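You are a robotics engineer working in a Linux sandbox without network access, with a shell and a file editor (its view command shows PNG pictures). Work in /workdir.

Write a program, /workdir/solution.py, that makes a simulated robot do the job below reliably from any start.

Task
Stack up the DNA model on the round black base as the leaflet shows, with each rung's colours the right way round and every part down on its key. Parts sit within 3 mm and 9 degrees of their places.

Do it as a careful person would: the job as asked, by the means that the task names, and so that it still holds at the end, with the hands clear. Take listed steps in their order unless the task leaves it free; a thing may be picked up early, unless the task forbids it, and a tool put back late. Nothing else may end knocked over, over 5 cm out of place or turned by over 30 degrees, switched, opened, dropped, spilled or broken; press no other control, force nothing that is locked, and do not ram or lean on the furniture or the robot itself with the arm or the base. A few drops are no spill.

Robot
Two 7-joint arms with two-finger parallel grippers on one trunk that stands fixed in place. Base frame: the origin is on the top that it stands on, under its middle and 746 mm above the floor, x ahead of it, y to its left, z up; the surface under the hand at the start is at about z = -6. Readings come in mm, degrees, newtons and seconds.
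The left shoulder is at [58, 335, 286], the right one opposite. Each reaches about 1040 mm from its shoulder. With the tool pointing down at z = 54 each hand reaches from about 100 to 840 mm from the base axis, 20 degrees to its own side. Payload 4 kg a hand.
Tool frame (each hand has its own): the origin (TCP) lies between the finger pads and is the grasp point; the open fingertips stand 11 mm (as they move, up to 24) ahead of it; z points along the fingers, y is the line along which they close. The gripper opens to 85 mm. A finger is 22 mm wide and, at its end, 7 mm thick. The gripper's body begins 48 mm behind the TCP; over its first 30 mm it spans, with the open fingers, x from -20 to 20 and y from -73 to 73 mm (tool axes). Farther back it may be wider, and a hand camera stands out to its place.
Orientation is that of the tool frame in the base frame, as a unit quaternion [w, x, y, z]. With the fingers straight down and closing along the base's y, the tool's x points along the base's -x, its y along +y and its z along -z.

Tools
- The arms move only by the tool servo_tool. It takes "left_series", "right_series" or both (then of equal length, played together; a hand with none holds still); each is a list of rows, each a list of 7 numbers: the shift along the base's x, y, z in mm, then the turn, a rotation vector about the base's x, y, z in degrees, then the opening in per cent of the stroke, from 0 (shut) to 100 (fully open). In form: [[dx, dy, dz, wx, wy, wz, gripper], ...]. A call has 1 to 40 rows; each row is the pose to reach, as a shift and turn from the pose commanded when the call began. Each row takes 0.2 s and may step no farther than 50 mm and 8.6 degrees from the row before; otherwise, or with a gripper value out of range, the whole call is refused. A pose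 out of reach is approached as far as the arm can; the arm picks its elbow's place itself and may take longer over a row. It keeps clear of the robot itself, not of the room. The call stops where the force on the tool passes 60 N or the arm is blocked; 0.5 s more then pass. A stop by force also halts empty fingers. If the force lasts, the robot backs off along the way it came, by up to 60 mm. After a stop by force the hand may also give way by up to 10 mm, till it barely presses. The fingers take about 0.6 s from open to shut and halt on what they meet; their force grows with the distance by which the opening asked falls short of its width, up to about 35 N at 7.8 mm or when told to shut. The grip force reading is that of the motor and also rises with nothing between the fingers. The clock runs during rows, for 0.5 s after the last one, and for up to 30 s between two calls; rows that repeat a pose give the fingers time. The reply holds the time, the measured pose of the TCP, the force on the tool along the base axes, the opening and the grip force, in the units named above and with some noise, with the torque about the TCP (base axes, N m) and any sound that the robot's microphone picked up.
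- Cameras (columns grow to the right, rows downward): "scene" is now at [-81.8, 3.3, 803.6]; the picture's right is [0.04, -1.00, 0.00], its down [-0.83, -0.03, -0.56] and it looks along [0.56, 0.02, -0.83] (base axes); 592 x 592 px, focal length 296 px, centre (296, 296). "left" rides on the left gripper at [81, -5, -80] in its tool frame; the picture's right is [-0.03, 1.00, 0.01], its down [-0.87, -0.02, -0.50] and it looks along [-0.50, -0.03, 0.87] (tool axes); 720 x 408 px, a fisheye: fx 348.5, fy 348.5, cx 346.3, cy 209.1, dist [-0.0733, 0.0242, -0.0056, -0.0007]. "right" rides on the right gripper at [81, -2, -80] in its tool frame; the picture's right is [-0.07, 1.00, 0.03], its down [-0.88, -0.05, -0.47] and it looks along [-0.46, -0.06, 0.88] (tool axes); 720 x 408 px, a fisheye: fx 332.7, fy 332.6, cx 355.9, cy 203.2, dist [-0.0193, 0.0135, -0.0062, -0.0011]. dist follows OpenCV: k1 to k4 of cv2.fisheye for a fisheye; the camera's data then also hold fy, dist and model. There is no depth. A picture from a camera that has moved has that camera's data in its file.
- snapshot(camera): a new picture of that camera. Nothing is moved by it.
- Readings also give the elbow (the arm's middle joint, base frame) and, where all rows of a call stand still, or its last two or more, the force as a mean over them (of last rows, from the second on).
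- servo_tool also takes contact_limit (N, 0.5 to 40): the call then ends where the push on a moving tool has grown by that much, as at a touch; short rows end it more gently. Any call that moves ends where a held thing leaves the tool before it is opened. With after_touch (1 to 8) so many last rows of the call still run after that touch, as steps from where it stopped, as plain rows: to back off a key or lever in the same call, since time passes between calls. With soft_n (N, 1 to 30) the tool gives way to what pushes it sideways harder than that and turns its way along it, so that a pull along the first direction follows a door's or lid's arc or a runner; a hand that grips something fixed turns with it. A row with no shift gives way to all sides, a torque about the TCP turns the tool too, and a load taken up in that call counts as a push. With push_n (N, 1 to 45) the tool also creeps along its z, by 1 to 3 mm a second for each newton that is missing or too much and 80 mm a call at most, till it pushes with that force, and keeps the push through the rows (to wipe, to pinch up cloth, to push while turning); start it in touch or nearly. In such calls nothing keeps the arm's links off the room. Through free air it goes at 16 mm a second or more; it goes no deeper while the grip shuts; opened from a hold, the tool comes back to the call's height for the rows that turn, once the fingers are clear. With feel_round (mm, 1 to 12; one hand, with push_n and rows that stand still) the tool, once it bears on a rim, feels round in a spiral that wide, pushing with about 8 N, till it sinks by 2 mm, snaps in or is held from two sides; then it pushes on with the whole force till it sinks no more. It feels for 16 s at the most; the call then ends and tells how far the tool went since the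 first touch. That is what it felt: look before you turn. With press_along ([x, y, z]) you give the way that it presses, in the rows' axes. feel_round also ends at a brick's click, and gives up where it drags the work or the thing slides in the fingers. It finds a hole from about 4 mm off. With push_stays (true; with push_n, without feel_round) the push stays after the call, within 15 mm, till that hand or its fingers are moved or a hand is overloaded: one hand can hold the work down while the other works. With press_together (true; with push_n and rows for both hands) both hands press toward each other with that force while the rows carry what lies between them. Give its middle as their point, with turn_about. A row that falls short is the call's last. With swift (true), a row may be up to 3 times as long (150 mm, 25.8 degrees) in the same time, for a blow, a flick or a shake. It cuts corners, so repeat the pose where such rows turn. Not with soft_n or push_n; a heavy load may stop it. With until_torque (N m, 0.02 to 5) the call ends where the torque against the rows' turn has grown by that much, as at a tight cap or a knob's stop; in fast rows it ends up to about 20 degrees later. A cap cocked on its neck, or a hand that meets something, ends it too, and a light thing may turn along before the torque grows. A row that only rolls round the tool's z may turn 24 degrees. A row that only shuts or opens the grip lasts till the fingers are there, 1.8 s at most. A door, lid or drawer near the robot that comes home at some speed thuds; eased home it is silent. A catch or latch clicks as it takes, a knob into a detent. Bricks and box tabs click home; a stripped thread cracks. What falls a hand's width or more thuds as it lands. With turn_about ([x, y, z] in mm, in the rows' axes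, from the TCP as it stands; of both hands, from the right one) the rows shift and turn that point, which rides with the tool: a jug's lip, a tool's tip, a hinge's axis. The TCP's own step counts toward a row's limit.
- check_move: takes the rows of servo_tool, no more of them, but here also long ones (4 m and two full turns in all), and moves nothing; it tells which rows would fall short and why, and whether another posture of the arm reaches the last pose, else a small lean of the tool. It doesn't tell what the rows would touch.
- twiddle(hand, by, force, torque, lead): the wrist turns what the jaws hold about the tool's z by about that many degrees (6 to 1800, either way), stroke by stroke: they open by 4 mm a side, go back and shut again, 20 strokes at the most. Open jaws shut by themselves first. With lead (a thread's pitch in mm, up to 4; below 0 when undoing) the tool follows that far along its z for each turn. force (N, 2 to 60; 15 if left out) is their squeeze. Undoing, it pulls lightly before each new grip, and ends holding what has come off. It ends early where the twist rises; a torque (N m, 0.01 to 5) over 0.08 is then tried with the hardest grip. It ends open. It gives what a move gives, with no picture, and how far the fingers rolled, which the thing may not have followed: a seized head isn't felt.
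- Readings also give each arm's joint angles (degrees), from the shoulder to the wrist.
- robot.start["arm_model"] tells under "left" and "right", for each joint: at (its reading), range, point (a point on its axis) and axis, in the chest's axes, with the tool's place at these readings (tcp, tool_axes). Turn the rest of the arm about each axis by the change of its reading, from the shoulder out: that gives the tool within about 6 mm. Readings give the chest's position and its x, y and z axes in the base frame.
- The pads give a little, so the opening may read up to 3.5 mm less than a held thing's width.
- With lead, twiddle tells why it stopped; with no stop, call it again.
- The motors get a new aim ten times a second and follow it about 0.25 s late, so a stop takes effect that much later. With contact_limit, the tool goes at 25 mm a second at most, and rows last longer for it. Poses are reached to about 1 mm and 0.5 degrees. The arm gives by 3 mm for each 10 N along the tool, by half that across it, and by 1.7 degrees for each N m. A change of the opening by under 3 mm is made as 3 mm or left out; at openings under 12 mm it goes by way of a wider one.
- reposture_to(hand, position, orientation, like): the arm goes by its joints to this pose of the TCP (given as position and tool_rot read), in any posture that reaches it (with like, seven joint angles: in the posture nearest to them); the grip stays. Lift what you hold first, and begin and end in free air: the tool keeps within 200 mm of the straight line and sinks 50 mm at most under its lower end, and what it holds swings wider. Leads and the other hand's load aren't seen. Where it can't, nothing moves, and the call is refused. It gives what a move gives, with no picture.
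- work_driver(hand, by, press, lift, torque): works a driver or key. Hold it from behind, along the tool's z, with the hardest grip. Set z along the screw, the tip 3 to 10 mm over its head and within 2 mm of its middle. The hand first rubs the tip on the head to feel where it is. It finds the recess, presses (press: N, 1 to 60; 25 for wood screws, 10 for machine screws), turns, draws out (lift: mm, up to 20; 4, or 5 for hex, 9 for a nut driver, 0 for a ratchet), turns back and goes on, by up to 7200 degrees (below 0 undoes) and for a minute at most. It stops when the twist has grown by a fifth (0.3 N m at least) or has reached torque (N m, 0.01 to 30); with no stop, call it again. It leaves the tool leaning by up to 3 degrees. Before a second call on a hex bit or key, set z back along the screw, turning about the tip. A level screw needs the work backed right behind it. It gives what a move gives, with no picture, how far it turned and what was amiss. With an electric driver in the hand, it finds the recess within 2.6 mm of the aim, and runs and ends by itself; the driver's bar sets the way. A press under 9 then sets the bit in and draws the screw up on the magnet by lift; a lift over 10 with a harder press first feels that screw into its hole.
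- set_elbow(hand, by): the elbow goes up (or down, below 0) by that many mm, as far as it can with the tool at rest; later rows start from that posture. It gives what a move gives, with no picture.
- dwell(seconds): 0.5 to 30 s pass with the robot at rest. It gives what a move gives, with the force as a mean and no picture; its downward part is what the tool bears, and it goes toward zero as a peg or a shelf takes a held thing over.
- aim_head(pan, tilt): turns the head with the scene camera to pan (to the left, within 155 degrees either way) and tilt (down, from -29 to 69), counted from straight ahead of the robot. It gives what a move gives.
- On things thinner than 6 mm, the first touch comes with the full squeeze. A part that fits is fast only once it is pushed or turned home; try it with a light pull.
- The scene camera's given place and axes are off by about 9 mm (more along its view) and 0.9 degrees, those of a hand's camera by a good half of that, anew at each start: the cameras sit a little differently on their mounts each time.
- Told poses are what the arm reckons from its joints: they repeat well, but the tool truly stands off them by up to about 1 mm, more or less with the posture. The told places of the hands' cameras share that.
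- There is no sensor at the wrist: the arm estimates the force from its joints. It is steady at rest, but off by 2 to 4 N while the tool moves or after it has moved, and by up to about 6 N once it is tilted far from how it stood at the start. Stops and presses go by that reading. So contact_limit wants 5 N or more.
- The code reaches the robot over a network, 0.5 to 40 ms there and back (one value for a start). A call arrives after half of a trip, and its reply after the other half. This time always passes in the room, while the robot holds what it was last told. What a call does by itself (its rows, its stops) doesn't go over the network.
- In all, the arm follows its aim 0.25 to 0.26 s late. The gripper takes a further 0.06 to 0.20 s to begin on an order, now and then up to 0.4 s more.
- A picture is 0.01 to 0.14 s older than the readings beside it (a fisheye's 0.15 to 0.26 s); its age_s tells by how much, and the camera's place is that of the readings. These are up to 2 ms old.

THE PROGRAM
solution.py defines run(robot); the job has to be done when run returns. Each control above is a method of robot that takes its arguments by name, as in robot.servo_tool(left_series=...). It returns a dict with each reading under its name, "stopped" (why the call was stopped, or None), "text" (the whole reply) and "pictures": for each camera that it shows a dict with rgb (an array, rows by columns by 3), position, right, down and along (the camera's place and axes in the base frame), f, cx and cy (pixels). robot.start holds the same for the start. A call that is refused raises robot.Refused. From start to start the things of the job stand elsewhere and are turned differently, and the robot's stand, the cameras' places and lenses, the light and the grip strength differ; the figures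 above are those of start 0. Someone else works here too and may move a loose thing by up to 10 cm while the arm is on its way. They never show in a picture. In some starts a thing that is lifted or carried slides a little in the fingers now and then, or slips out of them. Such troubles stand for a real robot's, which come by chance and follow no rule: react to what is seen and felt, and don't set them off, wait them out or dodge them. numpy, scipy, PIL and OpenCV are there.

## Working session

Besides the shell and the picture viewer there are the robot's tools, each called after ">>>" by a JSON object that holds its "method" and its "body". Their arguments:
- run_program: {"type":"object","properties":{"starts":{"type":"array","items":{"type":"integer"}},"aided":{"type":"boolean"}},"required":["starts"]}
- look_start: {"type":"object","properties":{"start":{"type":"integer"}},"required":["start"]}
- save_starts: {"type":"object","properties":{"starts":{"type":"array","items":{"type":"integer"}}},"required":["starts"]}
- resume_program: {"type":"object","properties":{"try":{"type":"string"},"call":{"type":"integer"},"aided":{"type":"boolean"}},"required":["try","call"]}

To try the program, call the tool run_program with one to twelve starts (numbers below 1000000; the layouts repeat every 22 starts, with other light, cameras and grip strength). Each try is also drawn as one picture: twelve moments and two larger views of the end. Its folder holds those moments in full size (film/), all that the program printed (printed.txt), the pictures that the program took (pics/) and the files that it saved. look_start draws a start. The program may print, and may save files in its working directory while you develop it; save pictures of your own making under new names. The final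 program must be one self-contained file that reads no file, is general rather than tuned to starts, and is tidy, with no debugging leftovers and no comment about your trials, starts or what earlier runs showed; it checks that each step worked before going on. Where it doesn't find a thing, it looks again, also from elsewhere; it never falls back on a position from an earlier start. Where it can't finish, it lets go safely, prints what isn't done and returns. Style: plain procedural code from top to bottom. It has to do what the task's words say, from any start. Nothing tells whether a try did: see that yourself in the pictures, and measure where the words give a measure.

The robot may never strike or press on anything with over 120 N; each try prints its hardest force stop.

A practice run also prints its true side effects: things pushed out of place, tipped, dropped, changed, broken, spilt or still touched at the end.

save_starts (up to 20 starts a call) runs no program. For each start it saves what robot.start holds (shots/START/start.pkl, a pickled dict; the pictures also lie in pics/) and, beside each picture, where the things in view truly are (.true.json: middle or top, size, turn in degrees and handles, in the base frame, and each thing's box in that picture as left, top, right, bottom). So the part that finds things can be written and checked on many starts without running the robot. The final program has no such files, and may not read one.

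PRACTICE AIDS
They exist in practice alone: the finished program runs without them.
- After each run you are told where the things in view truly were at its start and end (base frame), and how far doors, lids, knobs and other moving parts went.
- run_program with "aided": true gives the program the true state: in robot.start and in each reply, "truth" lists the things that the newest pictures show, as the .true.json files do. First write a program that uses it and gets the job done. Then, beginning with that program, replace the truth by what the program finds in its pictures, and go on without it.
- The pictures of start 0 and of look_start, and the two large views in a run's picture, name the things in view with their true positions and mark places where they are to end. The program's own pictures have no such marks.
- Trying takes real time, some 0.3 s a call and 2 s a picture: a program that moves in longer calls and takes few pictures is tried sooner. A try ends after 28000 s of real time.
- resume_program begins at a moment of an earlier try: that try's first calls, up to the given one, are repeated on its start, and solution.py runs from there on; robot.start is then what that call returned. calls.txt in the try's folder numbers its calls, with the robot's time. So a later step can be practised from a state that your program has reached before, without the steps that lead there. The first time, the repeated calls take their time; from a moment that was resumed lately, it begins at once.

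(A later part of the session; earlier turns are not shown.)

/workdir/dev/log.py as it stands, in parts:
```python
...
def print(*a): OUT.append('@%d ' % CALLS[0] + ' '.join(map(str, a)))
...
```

```bash
cd /workdir; cat > sm.py <<'EOF'
# one line per level
import sys,re
for d in sys.argv[1:]:
    print('==',d); line=''
    for l in open(d+'/out.txt'):
        w=l.split()
        if len(w)<2: continue
        n=lambda: ','.join('%.1f'%float(x) for x in re.search(r'\[(.*?)\]',l).group(1).split())
        if w[1]=='LEVEL': print(line); line='%s L%s%s'%(w[0],w[2],w[3][0])
        elif w[1]=='plan': line+=' %s%s%s c%s/%s'%(w[2][0],'' if w[3]=='True' else 'D','K' if w[4]=='True' else '',w[5],w[7])
        elif w[1]=='loose': line+=' (t%s %s)'%(w[-2],w[-1])
        elif w[1]=='hand': line+=' h[%s %s]'%(n().rsplit(',',1)[0],w[-2])
        elif w[1]=='base' and line: line+=' b[%s %s]'%(n(),w[-1])
        elif w[1]=='top': line+=' T[%s %s]'%(n(),w[-1])
        elif w[1]=='lower': line+=' v'+w[7]
        elif w[1]=='sits': line+=' s%s'%w[-1]
        elif w[1]=='grip' and w[-1]=='None' or w[1] in('mount','sheet','elbow','reposture','touch'): pass
        else: line+=' {'+' '.join(w)[:110]+'}'
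    print(line)
EOF
python3 sm.py runs/011_start{1,8,19}
```

```text
== runs/011_start1

@62 L0g {@82 survey 0 15 False} (t1.7 0.78) r c-14/0 h[-0.1,0.0 0.67] h[0.0,0.2 0.71] b[-0.6,0.1,0.2,0.2 0.66] T[0.1,0.1,0.5,-0.1 0.67] v0.6 s0.83
@107 L1s (t0.7 0.81) r c2/0 h[-0.1,-0.4 0.71] h[-1.0,-0.6 0.7] b[0.6,-0.1,0.1,-0.1 0.73] T[-0.3,-0.1,0.5,0.1 0.77] v-0.3 s0.86
@133 L2b (t0.2 0.76) r c0/0 h[-0.2,-0.2 0.69] h[-0.1,0.3 0.47] b[-0.3,0.3,0.1,0.0 0.56] T[0.6,-0.4,0.4,0.6 0.69] v-0.3 s0.85
@160 L3s (t1.2 0.84) r c2/0 h[-0.8,-0.2 0.72] h[-0.6,-0.0 0.5] b[0.3,-0.3,0.1,0.0 0.67] T[-0.0,0.8,0.4,0.1 0.68] v-0.0 s0.77
@187 L4b (t0.4 0.81) r c0/0 h[0.2,0.2 0.67] h[0.0,-0.1 0.7] b[-0.2,-0.3,0.1,-0.1 0.57] T[-0.1,0.0,0.3,0.5 0.84] v0.5 s0.81
@214 L5s {@215 check 10 left hand would fall short: row 4, 5, 6, 7, 8, 9, 10 (row 4: the arm would meet the other arm; s} {@216 check 14 left hand would fall short: row 4, 5, 6, 7, 8, 9, 10, 11, 12, 13, 14 (row 4: the arm would meet } {@217 check 10 left hand would fall short: row 4, 5, 6, 7, 8, 9, 10 (row 4: the arm would meet the other arm; s} {@218 check 10 left hand would fall short: row 4, 5, 6, 7, 8, 9, 10 (row 4: the arm would meet the other arm; s} {@219 check 10 left hand would fall short: row 4, 5, 6, 7, 8, 9, 10 (row 4: the arm would meet the other arm; s} {@220 check 10 left hand would fall short: row 4, 5, 6, 7, 8, 9, 10 (row 4: the arm would meet the other arm; s} {@221 check 10 left hand would fall short: row 4, 5, 6, 7, 8, 9, 10 (row 4: the arm would meet the other arm; s} {@222 check 10 left hand would fall short: row 4, 5, 6, 7, 8, 9, 10 (row 4: the arm would meet the other arm; s} {@223 check 10 left hand would fall short: row 4, 5, 6, 7, 8, 9, 10 (row 4: the arm would meet the other arm; s} (t0.1 0.83) r c5/0 h[-0.1,0.3 0.68] h[-0.4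,-0.6 0.58] b[0.0,0.5,0.0,0.2 0.53] T[-0.1,-0.6,0.5,0.3 0.86] v0.3 s0.82
@248 L6g (t0.4 0.9) r c-12/0 h[0.2,-0.1 0.66] h[-0.1,-0.1 0.65] b[-0.0,0.0,0.0,-0.1 0.38] T[-0.0,0.4,0.3,0.4 0.7] v-0.5 s0.85
@273 L7s {@274 check 10 left hand would fall short: row 3, 4, 5, 6, 7, 8, 9, 10 (row 3: the arm would meet the other arm} {@275 check 10 left hand would fall short: row 3, 4, 5, 6, 7, 8, 9, 10 (row 3: the arm would meet the other arm} {@276 check 10 left hand would fall short: row 3, 4, 5, 6, 7, 8, 9, 10 (row 3: the arm would meet the other arm} {@277 check 10 left hand would fall short: row 3, 4, 5, 6, 7, 8, 9, 10 (row 3: the arm would meet the other arm} {@278 check 10 left hand would fall short: row 3, 4, 5, 6, 7, 8, 9, 10 (row 3: the arm would meet the other arm} {@279 check 10 left hand would fall short: row 3, 4, 5, 6, 7, 8, 9, 10 (row 3: the arm would meet the other arm} {@280 check 10 left hand would fall short: row 3, 4, 5, 6, 7, 8, 9, 10 (row 3: the arm would meet the other arm} {@281 check 10 left hand would fall short: row 3, 4, 5, 6, 7, 8, 9, 10 (row 3: the arm would meet the other arm} {@282 check 13 left hand would fall short: row 3, 4, 5, 6, 7, 8, 9, 10, 11, 12, 13 (row 3: the arm would meet t} {@283 check 10 left hand would fall short: row 3, 4, 5, 6, 7, 8, 9, 10 (row 3: the arm would meet the other arm} {@284 check 10 left hand would fall short: row 3, 4, 5, 6, 7, 8, 9, 10 (row 3: the arm would meet the other arm} {@285 check 15 left hand would fall short: row 3, 4, 5, 6, 7, 8, 9, 10, 11, 12, 13, 14, 15 (row 3: the arm woul} {@286 check 13 left hand would fall short: row 3, 4, 5, 6, 7, 8, 9, 10, 11, 12, 13 (row 3: the arm would meet t} {@287 check 9 left hand would fall short: row 3, 4, 5, 6, 7, 8, 9 (row 3: the arm would meet the other arm; sho} {@288 check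 9 left hand would fall short: row 3, 4, 5, 6, 7, 8, 9 (row 3: the arm would meet the other arm; sho} {@289 check 9 left hand would fall short: row 3, 4, 5, 6, 7, 8, 9 (row 3: the arm would meet the other arm; sho} {@290 check 9 left hand would fall short: row 3, 4, 5, 6, 7, 8, 9 (row 3: the arm would meet the other arm; sho} {@291 check 11 left hand would fall short: row 3, 4, 5, 6, 7, 8, 9, 10, 11 (row 3: the arm would meet the other} {@292 check 9 left hand would fall short: row 3, 4, 5, 6, 7, 8, 9 (row 3: the arm would meet the other arm; sho} (t0.8 0.94) r c15/0 h[-0.5,0.4 0.56] h[-0.5,0.4 0.6] b[0.4,-0.2,0.0,0.3 0.5] T[0.1,0.4,0.5,-0.4 0.79] v3.0 v-1.0 s0.83
@320 L8g (t0.6 0.78) r c6/0 h[-0.2,0.0 0.66] h[-0.1,-0.2 0.62] b[-0.5,0.4,0.0,0.6 0.34] T[0.7,0.1,0.1,1.3 0.72] v-0.4 s0.8
@347 L9s {@348 check 12 left hand would fall short: row 4, 5, 6, 7, 8, 9, 10, 11, 12 (row 4: the arm would meet the othe} {@349 check 10 left hand would fall short: row 4, 5, 6, 7, 8, 9, 10 (row 4: the arm would meet the other arm; s} {@350 check 10 left hand would fall short: row 4, 5, 6, 7, 8, 9, 10 (row 4: the arm would meet the other arm; s} {@351 check 10 left hand would fall short: row 4, 5, 6, 7, 8, 9, 10 (row 4: the arm would meet the other arm; s} {@352 check 10 left hand would fall short: row 4, 5, 6, 7, 8, 9, 10 (row 4: the arm would meet the other arm; s} {@353 check 10 left hand would fall short: row 4, 5, 6, 7, 8, 9, 10 (row 4: the arm would meet the other arm; s} {@354 check 10 left hand would fall short: row 4, 5, 6, 7, 8, 9, 10 (row 4: the arm would meet the other arm; s} {@355 check 12 left hand would fall short: row 4, 5, 6, 7, 8, 9, 10, 11, 12 (row 4: the arm would meet the othe} {@356 check 12 left hand would fall short: row 4, 5, 6, 7, 8, 9, 10, 11, 12 (row 4: the arm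 would meet the othe} {@357 check 10 left hand would fall short: row 4, 5, 6, 7, 8, 9, 10 (row 4: the arm would meet the other arm; s} {@358 check 10 left hand would fall short: row 4, 5, 6, 7, 8, 9, 10 (row 4: the arm would meet the other arm; s} {@359 check 10 left hand would fall short: row 4, 5, 6, 7, 8, 9, 10 (row 4: the arm would meet the other arm; s} {@360 check 12 left hand would fall short: row 4, 5, 6, 7, 8, 9, 10, 11, 12 (row 4: the arm would meet the othe} {@361 check 11 left hand would fall short: row 4, 5, 6, 7, 8, 9, 10, 11 (row 4: the arm would meet the other ar} {@362 check 11 left hand would fall short: row 4, 5, 6, 7, 8, 9, 10, 11 (row 4: the arm would meet the other ar} {@363 check 11 left hand would fall short: row 4, 5, 6, 7, 8, 9, 10, 11 (row 4: the arm would meet the other ar} {@364 check 10 left hand would fall short: row 4, 5, 6, 7, 8, 9, 10 (row 4: the arm would meet the other arm; s} {@365 check 10 left hand would fall short: row 4, 5, 6, 7, 8, 9, 10 (row 4: the arm would meet the other arm; s} {@366 check 9 left hand would fall short: row 4, 5, 6, 7, 8, 9 (row 4: the arm would meet the other arm; short } {@370 servo_tool ['right hand out of reach, approached as far as the arm can: row 2 (row 2: the arm would meet } {@370 ! right [ 28. -16. -0.5 -0.1 0.1 -0.1] None [75.1, 63.2, -12.4, 44.0, 11.4, 73.8, -24.1]} {@371 servo_tool ['right hand out of reach, approached as far as the arm can: row 1 (row 1: the arm would meet } {@371 ! right [ 28.4 -16.1 -0.1 -0.1 0.1 -0.1] None [75.0, 63.1, -12.4, 44.0, 11.4, 73.7, -24.0]} {@372 servo_tool ['right hand out of reach, approached as far as the arm can: row 1 (row 1: the arm would meet } {@372 ! right [ 28.4 -16.1 -0.2 -0.1 0.1 -0.1] None [75.0, 63.2, -12.4, 44.0, 11.4, 73.7, -24.0]} (t1.0 0.79) r c19/0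 h[-0.0,0.1 0.62] h[-0.6,-0.1 0.6] b[-0.1,0.2,0.0,-0.5 0.44] T[-0.2,-0.2,-0.1,0.8 0.67] v-0.2 s0.65
@393 L10b (t1.2 0.83) r c6/0 h[0.1,-0.0 0.69] h[-0.0,0.0 0.68] b[0.5,-0.7,0.0,-0.3 0.44] T[0.5,0.4,-0.2,0.4 0.71] v-0.0 s0.86
@418 L11s {@419 check 11 left hand would fall short: row 4, 5, 6, 7, 8, 9, 10, 11 (row 4: the arm would meet the other ar} {@420 check 11 left hand would fall short: row 3, 4, 5, 6, 7, 8, 9, 10, 11 (row 3: the arm would meet the other} {@421 check 11 left hand would fall short: row 4, 5, 6, 7, 8, 9, 10, 11 (row 4: the arm would meet the other ar} {@422 check 11 left hand would fall short: row 4, 5, 6, 7, 8, 9, 10, 11 (row 4: the arm would meet the other ar} {@423 check 11 left hand would fall short: row 4, 5, 6, 7, 8, 9, 10, 11 (row 4: the arm would meet the other ar} {@424 check 11 left hand would fall short: row 4, 5, 6, 7, 8, 9, 10, 11 (row 4: the arm would meet the other ar} {@425 check 11 left hand would fall short: row 4, 5, 6, 7, 8, 9, 10, 11 (row 4: the arm would meet the other ar} {@426 check 11 left hand would fall short: row 4, 5, 6, 7, 8, 9, 10, 11 (row 4: the arm would meet the other ar} {@427 check 11 left hand would fall short: row 4, 5, 6, 7, 8, 9, 10, 11 (row 4: the arm would meet the other ar} {@428 check 11 left hand would fall short: row 4, 5, 6, 7, 8, 9, 10, 11 (row 4: the arm would meet the other ar} {@429 check 11 left hand would fall short: row 3, 4, 5, 6, 7, 8, 9, 10, 11 (row 3: the arm would meet the other} {@430 check 11 left hand would fall short: row 3, 4, 5, 6, 7, 8, 9, 10, 11 (row 3: the arm would meet the other} {@431 check 11 left hand would fall short: row 4, 5, 6, 7, 8, 9, 10, 11 (row 4: the arm would meet the other ar} {@432 check 13 left hand would fall short: row 3, 4, 5, 6, 7, 8, 9, 10, 11, 12, 13 (row 3: the arm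 would meet t} {@433 check 11 left hand would fall short: row 4, 5, 6, 7, 8, 9, 10, 11 (row 4: the arm would meet the other ar} {@434 check 11 left hand would fall short: row 4, 5, 6, 7, 8, 9, 10, 11 (row 4: the arm would meet the other ar} {@435 check 10 left hand would fall short: row 4, 5, 6, 7, 8, 9, 10 (row 4: the arm would meet the other arm; s} {@436 check 10 left hand would fall short: row 4, 5, 6, 7, 8, 9, 10 (row 4: the arm would meet the other arm; s} {@437 check 9 left hand would fall short: row 4, 5, 6, 7, 8, 9 (row 4: the arm would meet the other arm; short } {@438 check 11 left hand would fall short: row 4, 5, 6, 7, 8, 9, 10, 11 (row 4: the arm would meet the other ar} {@439 check 12 left hand would fall short: row 4, 5, 6, 7, 8, 9, 10, 11, 12 (row 4: the arm would meet the othe} {@440 check 12 left hand would fall short: row 4, 5, 6, 7, 8, 9, 10, 11, 12 (row 4: the arm would meet the othe} {@441 check 15 left hand would fall short: row 4, 5, 6, 7, 8, 9, 10, 11, 12, 13, 14, 15 (row 4: the arm would m} {@441 NOPLAN}
@441 L11s {@442 check 11 left hand would fall short: row 4, 5, 6, 7, 8, 9, 10, 11 (row 4: the arm would meet the other ar} {@443 check 11 left hand would fall short: row 3, 4, 5, 6, 7, 8, 9, 10, 11 (row 3: the arm would meet the other} {@444 check 11 left hand would fall short: row 4, 5, 6, 7, 8, 9, 10, 11 (row 4: the arm would meet the other ar} {@445 check 11 left hand would fall short: row 4, 5, 6, 7, 8, 9, 10, 11 (row 4: the arm would meet the other ar} {@446 check 11 left hand would fall short: row 4, 5, 6, 7, 8, 9, 10, 11 (row 4: the arm would meet the other ar} {@447 check 11 left hand would fall short: row 4, 5, 6, 7, 8, 9, 10, 11 (row 4: the arm would meet the other ar} {@448 check 11 left hand would fall short: row 4, 5, 6, 7, 8, 9, 10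, 11 (row 4: the arm would meet the other ar} {@449 check 11 left hand would fall short: row 4, 5, 6, 7, 8, 9, 10, 11 (row 4: the arm would meet the other ar} {@450 check 11 left hand would fall short: row 4, 5, 6, 7, 8, 9, 10, 11 (row 4: the arm would meet the other ar} {@451 check 11 left hand would fall short: row 4, 5, 6, 7, 8, 9, 10, 11 (row 4: the arm would meet the other ar} {@452 check 11 left hand would fall short: row 3, 4, 5, 6, 7, 8, 9, 10, 11 (row 3: the arm would meet the other} {@453 check 11 left hand would fall short: row 3, 4, 5, 6, 7, 8, 9, 10, 11 (row 3: the arm would meet the other} {@454 check 11 left hand would fall short: row 4, 5, 6, 7, 8, 9, 10, 11 (row 4: the arm would meet the other ar} {@455 check 13 left hand would fall short: row 3, 4, 5, 6, 7, 8, 9, 10, 11, 12, 13 (row 3: the arm would meet t} {@456 check 11 left hand would fall short: row 4, 5, 6, 7, 8, 9, 10, 11 (row 4: the arm would meet the other ar} {@457 check 11 left hand would fall short: row 4, 5, 6, 7, 8, 9, 10, 11 (row 4: the arm would meet the other ar} {@458 check 10 left hand would fall short: row 4, 5, 6, 7, 8, 9, 10 (row 4: the arm would meet the other arm; s} {@459 check 10 left hand would fall short: row 4, 5, 6, 7, 8, 9, 10 (row 4: the arm would meet the other arm; s} {@460 check 9 left hand would fall short: row 4, 5, 6, 7, 8, 9 (row 4: the arm would meet the other arm; short } {@461 check 11 left hand would fall short: row 4, 5, 6, 7, 8, 9, 10, 11 (row 4: the arm would meet the other ar} {@462 check 12 left hand would fall short: row 4, 5, 6, 7, 8, 9, 10, 11, 12 (row 4: the arm would meet the othe} {@463 check 12 left hand would fall short: row 4, 5, 6, 7, 8, 9, 10, 11, 12 (row 4: the arm would meet the othe} {@464 check 15 left hand would fall short: row 4, 5, 6, 7, 8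, 9, 10, 11, 12, 13, 14, 15 (row 4: the arm would m} {@464 NOPLAN}
@464 L11s {@465 check 11 left hand would fall short: row 4, 5, 6, 7, 8, 9, 10, 11 (row 4: the arm would meet the other ar} {@466 check 11 left hand would fall short: row 3, 4, 5, 6, 7, 8, 9, 10, 11 (row 3: the arm would meet the other} {@467 check 11 left hand would fall short: row 4, 5, 6, 7, 8, 9, 10, 11 (row 4: the arm would meet the other ar} {@468 check 11 left hand would fall short: row 4, 5, 6, 7, 8, 9, 10, 11 (row 4: the arm would meet the other ar} {@469 check 11 left hand would fall short: row 4, 5, 6, 7, 8, 9, 10, 11 (row 4: the arm would meet the other ar} {@470 check 11 left hand would fall short: row 4, 5, 6, 7, 8, 9, 10, 11 (row 4: the arm would meet the other ar} {@471 check 11 left hand would fall short: row 4, 5, 6, 7, 8, 9, 10, 11 (row 4: the arm would meet the other ar} {@472 check 11 left hand would fall short: row 4, 5, 6, 7, 8, 9, 10, 11 (row 4: the arm would meet the other ar} {@473 check 11 left hand would fall short: row 4, 5, 6, 7, 8, 9, 10, 11 (row 4: the arm would meet the other ar} {@474 check 11 left hand would fall short: row 4, 5, 6, 7, 8, 9, 10, 11 (row 4: the arm would meet the other ar} {@475 check 11 left hand would fall short: row 3, 4, 5, 6, 7, 8, 9, 10, 11 (row 3: the arm would meet the other} {@476 check 11 left hand would fall short: row 3, 4, 5, 6, 7, 8, 9, 10, 11 (row 3: the arm would meet the other} {@477 check 11 left hand would fall short: row 4, 5, 6, 7, 8, 9, 10, 11 (row 4: the arm would meet the other ar} {@478 check 13 left hand would fall short: row 3, 4, 5, 6, 7, 8, 9, 10, 11, 12, 13 (row 3: the arm would meet t} {@479 check 11 left hand would fall short: row 4, 5, 6, 7, 8, 9, 10, 11 (row 4: the arm would meet the other ar} {@480 check 11 left hand would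 fall short: row 4, 5, 6, 7, 8, 9, 10, 11 (row 4: the arm would meet the other ar} {@481 check 10 left hand would fall short: row 4, 5, 6, 7, 8, 9, 10 (row 4: the arm would meet the other arm; s} {@482 check 10 left hand would fall short: row 4, 5, 6, 7, 8, 9, 10 (row 4: the arm would meet the other arm; s} {@483 check 9 left hand would fall short: row 4, 5, 6, 7, 8, 9 (row 4: the arm would meet the other arm; short } {@484 check 11 left hand would fall short: row 4, 5, 6, 7, 8, 9, 10, 11 (row 4: the arm would meet the other ar} {@485 check 12 left hand would fall short: row 4, 5, 6, 7, 8, 9, 10, 11, 12 (row 4: the arm would meet the othe} {@486 check 12 left hand would fall short: row 4, 5, 6, 7, 8, 9, 10, 11, 12 (row 4: the arm would meet the othe} {@487 check 15 left hand would fall short: row 4, 5, 6, 7, 8, 9, 10, 11, 12, 13, 14, 15 (row 4: the arm would m} {@487 NOPLAN}
< truncated lines 18-33 >
...e other arm; } {@412 check 10 right hand would fall short: row 4, 5, 6, 7, 8, 9, 10 (row 4: the arm would meet the other arm; } {@413 check 10 right hand would fall short: row 4, 5, 6, 7, 8, 9, 10 (row 4: the arm would meet the other arm; } {@414 check 10 right hand would fall short: row 4, 5, 6, 7, 8, 9, 10 (row 4: the arm would meet the other arm; } {@415 check 10 right hand would fall short: row 4, 5, 6, 7, 8, 9, 10 (row 4: the arm would meet the other arm; } {@416 check 10 right hand would fall short: row 4, 5, 6, 7, 8, 9, 10 (row 4: the arm would meet the other arm; } {@417 check 10 right hand would fall short: row 4, 5, 6, 7, 8, 9, 10 (row 4: the arm would meet the other arm; } {@418 check 10 right hand would fall short: row 4, 5, 6, 7, 8, 9, 10 (row 4: the arm would meet the other arm; } {@419 check 10 right hand would fall short: row 4, 5, 6, 7, 8, 9, 10 (row 4: the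 arm would meet the other arm; } {@420 check 13 right hand would fall short: row 4, 5, 6, 7, 8, 9, 10, 11, 12, 13 (row 4: the arm would meet the} {@421 check 10 right hand would fall short: row 4, 5, 6, 7, 8, 9, 10 (row 4: the arm would meet the other arm; } {@422 check 9 right hand would fall short: row 4, 5, 6, 7, 8, 9 (row 4: the arm would meet the other arm; short} {@423 check 10 right hand would fall short: row 4, 5, 6, 7, 8, 9, 10 (row 4: the arm would meet the other arm; } {@424 check 10 right hand would fall short: row 4, 5, 6, 7, 8, 9, 10 (row 4: the arm would meet the other arm; } {@425 check 10 right hand would fall short: row 4, 5, 6, 7, 8, 9, 10 (row 4: the arm would meet the other arm; } {@426 check 10 right hand would fall short: row 4, 5, 6, 7, 8, 9, 10 (row 4: the arm would meet the other arm; } {@427 check 10 right hand would fall short: row 4, 5, 6, 7, 8, 9, 10 (row 4: the arm would meet the other arm; } {@428 check 11 right hand would fall short: row 4, 5, 6, 7, 8, 9, 10, 11 (row 4: the arm would meet the other a} {@429 check 12 right hand would fall short: row 4, 5, 6, 7, 8, 9, 10, 11, 12 (row 4: the arm would meet the oth} {@430 check 12 right hand would fall short: row 4, 5, 6, 7, 8, 9, 10, 11, 12 (row 4: the arm would meet the oth} {@431 check 10 right hand would fall short: row 4, 5, 6, 7, 8, 9, 10 (row 4: the arm would meet the other arm; } {@432 check 11 right hand would fall short: row 4, 5, 6, 7, 8, 9, 10, 11 (row 4: the arm would meet the other a} {@433 check 11 right hand would fall short: row 4, 5, 6, 7, 8, 9, 10, 11 (row 4: the arm would meet the other a} {@433 NOPLAN}
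@433 L11s {@434 check 13 right hand would fall short: row 4, 5, 6, 7, 8, 9, 10, 11, 12, 13 (row 4: the arm would meet the} {@435 check 10 right hand would fall short: row 4, 5, 6, 7, 8, 9, 10 (row 4: the arm would meet the other arm; } {@436 check 10 right hand would fall short: row 4, 5, 6, 7, 8, 9, 10 (row 4: the arm would meet the other arm; } {@437 check 10 right hand would fall short: row 4, 5, 6, 7, 8, 9, 10 (row 4: the arm would meet the other arm; } {@438 check 10 right hand would fall short: row 4, 5, 6, 7, 8, 9, 10 (row 4: the arm would meet the other arm; } {@439 check 10 right hand would fall short: row 4, 5, 6, 7, 8, 9, 10 (row 4: the arm would meet the other arm; } {@440 check 10 right hand would fall short: row 4, 5, 6, 7, 8, 9, 10 (row 4: the arm would meet the other arm; } {@441 check 10 right hand would fall short: row 4, 5, 6, 7, 8, 9, 10 (row 4: the arm would meet the other arm; } {@442 check 10 right hand would fall short: row 4, 5, 6, 7, 8, 9, 10 (row 4: the arm would meet the other arm; } {@443 check 10 right hand would fall short: row 4, 5, 6, 7, 8, 9, 10 (row 4: the arm would meet the other arm; } {@444 check 10 right hand would fall short: row 4, 5, 6, 7, 8, 9, 10 (row 4: the arm would meet the other arm; } {@445 check 13 right hand would fall short: row 4, 5, 6, 7, 8, 9, 10, 11, 12, 13 (row 4: the arm would meet the} {@446 check 10 right hand would fall short: row 4, 5, 6, 7, 8, 9, 10 (row 4: the arm would meet the other arm; } {@447 check 9 right hand would fall short: row 4, 5, 6, 7, 8, 9 (row 4: the arm would meet the other arm; short} {@448 check 10 right hand would fall short: row 4, 5, 6, 7, 8, 9, 10 (row 4: the arm would meet the other arm; } {@449 check 10 right hand would fall short: row 4, 5, 6, 7, 8, 9, 10 (row 4: the arm would meet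 the other arm; } {@450 check 10 right hand would fall short: row 4, 5, 6, 7, 8, 9, 10 (row 4: the arm would meet the other arm; } {@451 check 10 right hand would fall short: row 4, 5, 6, 7, 8, 9, 10 (row 4: the arm would meet the other arm; } {@452 check 10 right hand would fall short: row 4, 5, 6, 7, 8, 9, 10 (row 4: the arm would meet the other arm; } {@453 check 11 right hand would fall short: row 4, 5, 6, 7, 8, 9, 10, 11 (row 4: the arm would meet the other a} {@454 check 12 right hand would fall short: row 4, 5, 6, 7, 8, 9, 10, 11, 12 (row 4: the arm would meet the oth} {@455 check 12 right hand would fall short: row 4, 5, 6, 7, 8, 9, 10, 11, 12 (row 4: the arm would meet the oth} {@456 check 10 right hand would fall short: row 4, 5, 6, 7, 8, 9, 10 (row 4: the arm would meet the other arm; } {@457 check 11 right hand would fall short: row 4, 5, 6, 7, 8, 9, 10, 11 (row 4: the arm would meet the other a} {@458 check 11 right hand would fall short: row 4, 5, 6, 7, 8, 9, 10, 11 (row 4: the arm would meet the other a} {@458 NOPLAN}
@458 L11s {@459 check 13 right hand would fall short: row 4, 5, 6, 7, 8, 9, 10, 11, 12, 13 (row 4: the arm would meet the} {@460 check 10 right hand would fall short: row 4, 5, 6, 7, 8, 9, 10 (row 4: the arm would meet the other arm; } {@461 check 10 right hand would fall short: row 4, 5, 6, 7, 8, 9, 10 (row 4: the arm would meet the other arm; } {@462 check 10 right hand would fall short: row 4, 5, 6, 7, 8, 9, 10 (row 4: the arm would meet the other arm; } {@463 check 10 right hand would fall short: row 4, 5, 6, 7, 8, 9, 10 (row 4: the arm would meet the other arm; } {@464 check 10 right hand would fall short: row 4, 5, 6, 7, 8, 9, 10 (row 4: the arm would meet the other arm; } {@465 check 10 right hand would fall short: row 4, 5, 6, 7, 8, 9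, 10 (row 4: the arm would meet the other arm; } {@466 check 10 right hand would fall short: row 4, 5, 6, 7, 8, 9, 10 (row 4: the arm would meet the other arm; } {@467 check 10 right hand would fall short: row 4, 5, 6, 7, 8, 9, 10 (row 4: the arm would meet the other arm; } {@468 check 10 right hand would fall short: row 4, 5, 6, 7, 8, 9, 10 (row 4: the arm would meet the other arm; } {@469 check 10 right hand would fall short: row 4, 5, 6, 7, 8, 9, 10 (row 4: the arm would meet the other arm; } {@470 check 13 right hand would fall short: row 4, 5, 6, 7, 8, 9, 10, 11, 12, 13 (row 4: the arm would meet the} {@471 check 10 right hand would fall short: row 4, 5, 6, 7, 8, 9, 10 (row 4: the arm would meet the other arm; } {@472 check 9 right hand would fall short: row 4, 5, 6, 7, 8, 9 (row 4: the arm would meet the other arm; short} {@473 check 10 right hand would fall short: row 4, 5, 6, 7, 8, 9, 10 (row 4: the arm would meet the other arm; } {@474 check 10 right hand would fall short: row 4, 5, 6, 7, 8, 9, 10 (row 4: the arm would meet the other arm; } {@475 check 10 right hand would fall short: row 4, 5, 6, 7, 8, 9, 10 (row 4: the arm would meet the other arm; } {@476 check 10 right hand would fall short: row 4, 5, 6, 7, 8, 9, 10 (row 4: the arm would meet the other arm; } {@477 check 10 right hand would fall short: row 4, 5, 6, 7, 8, 9, 10 (row 4: the arm would meet the other arm; } {@478 check 11 right hand would fall short: row 4, 5, 6, 7, 8, 9, 10, 11 (row 4: the arm would meet the other a} {@479 check 12 right hand would fall short: row 4, 5, 6, 7, 8, 9, 10, 11, 12 (row 4: the arm would meet the oth} {@480 check 12 right hand would fall short: row 4, 5, 6, 7, 8, 9, 10, 11, 12 (row 4: the arm would meet the oth} {@481 check 10 right hand would fall short: row 4, 5, 6,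 7, 8, 9, 10 (row 4: the arm would meet the other arm; } {@482 check 11 right hand would fall short: row 4, 5, 6, 7, 8, 9, 10, 11 (row 4: the arm would meet the other a} {@483 check 11 right hand would fall short: row 4, 5, 6, 7, 8, 9, 10, 11 (row 4: the arm would meet the other a} {@483 NOPLAN}
@483 L11s {@484 check 13 right hand would fall short: row 4, 5, 6, 7, 8, 9, 10, 11, 12, 13 (row 4: the arm would meet the} {@485 check 10 right hand would fall short: row 4, 5, 6, 7, 8, 9, 10 (row 4: the arm would meet the other arm; } {@486 check 10 right hand would fall short: row 4, 5, 6, 7, 8, 9, 10 (row 4: the arm would meet the other arm; } {@487 check 10 right hand would fall short: row 4, 5, 6, 7, 8, 9, 10 (row 4: the arm would meet the other arm; } {@488 check 10 right hand would fall short: row 4, 5, 6, 7, 8, 9, 10 (row 4: the arm would meet the other arm; } {@489 check 10 right hand would fall short: row 4, 5, 6, 7, 8, 9, 10 (row 4: the arm would meet the other arm; } {@490 check 10 right hand would fall short: row 4, 5, 6, 7, 8, 9, 10 (row 4: the arm would meet the other arm; } {@491 check 10 right hand would fall short: row 4, 5, 6, 7, 8, 9, 10 (row 4: the arm would meet the other arm; } {@492 check 10 right hand would fall short: row 4, 5, 6, 7, 8, 9, 10 (row 4: the arm would meet the other arm; } {@493 check 10 right hand would fall short: row 4, 5, 6, 7, 8, 9, 10 (row 4: the arm would meet the other arm; } {@494 check 10 right hand would fall short: row 4, 5, 6, 7, 8, 9, 10 (row 4: the arm would meet the other arm; } {@495 check 13 right hand would fall short: row 4, 5, 6, 7, 8, 9, 10, 11, 12, 13 (row 4: the arm would meet the} {@496 check 10 right hand would fall short: row 4, 5, 6, 7, 8, 9, 10 (row 4: the arm would meet the other arm; } {@497 check 9 right hand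 would fall short: row 4, 5, 6, 7, 8, 9 (row 4: the arm would meet the other arm; short} {@498 check 10 right hand would fall short: row 4, 5, 6, 7, 8, 9, 10 (row 4: the arm would meet the other arm; } {@499 check 10 right hand would fall short: row 4, 5, 6, 7, 8, 9, 10 (row 4: the arm would meet the other arm; } {@500 check 10 right hand would fall short: row 4, 5, 6, 7, 8, 9, 10 (row 4: the arm would meet the other arm; } {@501 check 10 right hand would fall short: row 4, 5, 6, 7, 8, 9, 10 (row 4: the arm would meet the other arm; } {@502 check 10 right hand would fall short: row 4, 5, 6, 7, 8, 9, 10 (row 4: the arm would meet the other arm; } {@503 check 11 right hand would fall short: row 4, 5, 6, 7, 8, 9, 10, 11 (row 4: the arm would meet the other a} {@504 check 12 right hand would fall short: row 4, 5, 6, 7, 8, 9, 10, 11, 12 (row 4: the arm would meet the oth} {@505 check 12 right hand would fall short: row 4, 5, 6, 7, 8, 9, 10, 11, 12 (row 4: the arm would meet the oth} {@506 check 10 right hand would fall short: row 4, 5, 6, 7, 8, 9, 10 (row 4: the arm would meet the other arm; } {@507 check 11 right hand would fall short: row 4, 5, 6, 7, 8, 9, 10, 11 (row 4: the arm would meet the other a} {@508 check 11 right hand would fall short: row 4, 5, 6, 7, 8, 9, 10, 11 (row 4: the arm would meet the other a} {@508 NOPLAN} {@511 END the part failed 11}
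== runs/011_start19
 {@19 base [232.7 174.4 -26.8] -41.6 0.69}
@64 L0g {@85 survey 0 15 False} (t1.0 0.76) r c0/0 h[0.1,0.1 0.69] h[-0.0,-0.1 0.64] b[0.0,-0.0,-0.1,0.2 0.78] T[-0.0,-0.0,-0.2,0.0 0.78] v0.5 s0.83
@112 L1s (t2.2 0.83) r c-12/0 h[-0.6,-0.3 0.55] h[-0.8,-0.3 0.53] b[-0.4,0.1,0.0,-0.1 0.51] T[0.1,0.1,0.3,0.2 0.77] v-0.5 s0.8
@138 L2b (t1.0 0.79) r c-1/0 h[-0.2,-0.2 0.67] h[0.1,0.2 0.74] b[0.3,0.1,0.0,-0.0 0.58] T[0.4,0.1,0.3,0.9 0.8] v-0.4 s0.7
@164 L3s (t1.5 0.72) r c1/0 {@174 WIDTH 0.0 26.5}
@176 L3s (t1.1 0.84) r c1/0 h[0.2,0.1 0.68] h[-0.6,-0.6 0.59] b[-0.1,-0.3,0.0,-0.2 0.42] T[0.3,0.8,0.6,0.4 0.75] v-0.3 s0.75
@201 L4b (t0.7 0.75) r c0/0 h[-0.1,-0.2 0.74] h[0.1,0.1 0.67] b[-0.1,0.3,0.0,0.4 0.55] T[0.6,-0.1,0.2,-0.7 0.68] v-0.1 s0.81
@226 L5s (t0.0 0.0)
@232 L5s {@251 survey 0 10 False} (t2.1 0.73) l c1/0 h[-0.7,0.2 0.48] h[0.5,0.1 0.56] b[0.1,-0.6,-0.0,0.0 0.5] T[-0.7,0.6,0.1,-0.3 0.72] v1.4 s0.77
@278 L6g (t0.5 0.86) l c3/0 h[0.1,0.4 0.7] h[-0.2,-0.3 0.76] b[0.0,1.0,-0.0,0.0 0.35] T[-0.5,-0.8,0.3,-1.5 0.56] v-0.4 s0.81
@303 L7s {@304 check 11 right hand would fall short: row 5, 6, 7, 8, 9, 10, 11 (row 5: the arm would meet the other arm;} {@305 check 11 right hand would fall short: row 5, 6, 7, 8, 9, 10, 11 (row 5: the arm would meet the other arm;} (t0.8 0.83) l c33/12 h[-0.4,0.1 0.65] h[-1.3,0.0 0.86] b[0.1,-0.4,-0.0,-0.9 0.45] T[-0.4,0.4,-0.1,0.5 0.72] v3.5 v-0.8 s0.74
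@333 L8g (t1.0 0.84) l c-3/0 h[-0.1,-0.2 0.71] h[-0.1,0.1 0.67] b[-0.2,-0.7,0.0,0.6 0.49] T[0.3,0.8,0.1,-0.2 0.81] v0.6 s0.76
@359 L9s {@360 check 12 right hand would fall short: row 5, 6, 7, 8, 9, 10, 11, 12 (row 5: the arm would meet the other } {@361 check 12 right hand would fall short: row 5, 6, 7, 8, 9, 10, 11, 12 (row 5: the arm would meet the other } {@362 check 12 right hand would fall short: row 5, 6, 7, 8, 9, 10, 11, 12 (row 5: the arm would meet the other } {@363 check 12 right hand would fall short: row 5, 6, 7, 8, 9, 10, 11, 12 (row 5: the arm would meet the other } {@364 check 12 right hand would fall short: row 5, 6, 7, 8, 9, 10, 11, 12 (row 5: the arm would meet the other } {@365 check 12 right hand would fall short: row 5, 6, 7, 8, 9, 10, 11, 12 (row 5: the arm would meet the other } {@366 check 12 right hand would fall short: row 5, 6, 7, 8, 9, 10, 11, 12 (row 5: the arm would meet the other } {@367 check 12 right hand would fall short: row 5, 6, 7, 8, 9, 10, 11, 12 (row 5: the arm would meet the other } {@368 check 12 right hand would fall short: row 5, 6, 7, 8, 9, 10, 11, 12 (row 5: the arm would meet the other } {@369 check 12 right hand would fall short: row 5, 6, 7, 8, 9, 10, 11, 12 (row 5: the arm would meet the other } {@370 check 12 right hand would fall short: row 5, 6, 7, 8, 9, 10, 11, 12 (row 5: the arm would meet the other } {@371 check 11 right hand would fall short: row 5, 6, 7, 8, 9, 10, 11 (row 5: the arm would meet the other arm;} {@372 check 11 right hand would fall short: row 5, 6, 7, 8, 9, 10, 11 (row 5: the arm would meet the other arm;} {@373 check 14 right hand would fall short: row 5, 6, 7, 8, 9, 10, 11, 12, 13, 14 (row 5: the arm would meet th} {@374 check 11 right hand would fall short: row 5, 6, 7, 8, 9, 10, 11 (row 5: the arm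 would meet the other arm;} (t0.2 0.89) lD c148/18 h[0.3,0.3 0.51] {@390 laid [ 0. 0.3 -0.1 -0.1 0. 0.1] [340. 376. 1.]}
@392 L9s (t1.7 0.91) l c0/0 h[-0.4,-0.1 0.77] h[-1.6,-0.3 0.49] {@407 SLIPPED 26.2} {@410 laid [ 0.2 -0.6 1.3 0.3 0.1 -0.2] [340. 376. 1.]}
@412 L9s (t1.9 0.87) l c0/0 h[-1.5,-0.2 0.63] h[-1.6,-0.2 0.56] {@428 SLIPPED 26.2} {@431 laid [ 0.6 -0.4 0.4 -0.1 0. -0.2] [340. 376. 1.]} {@435 END the part failed 9}
```

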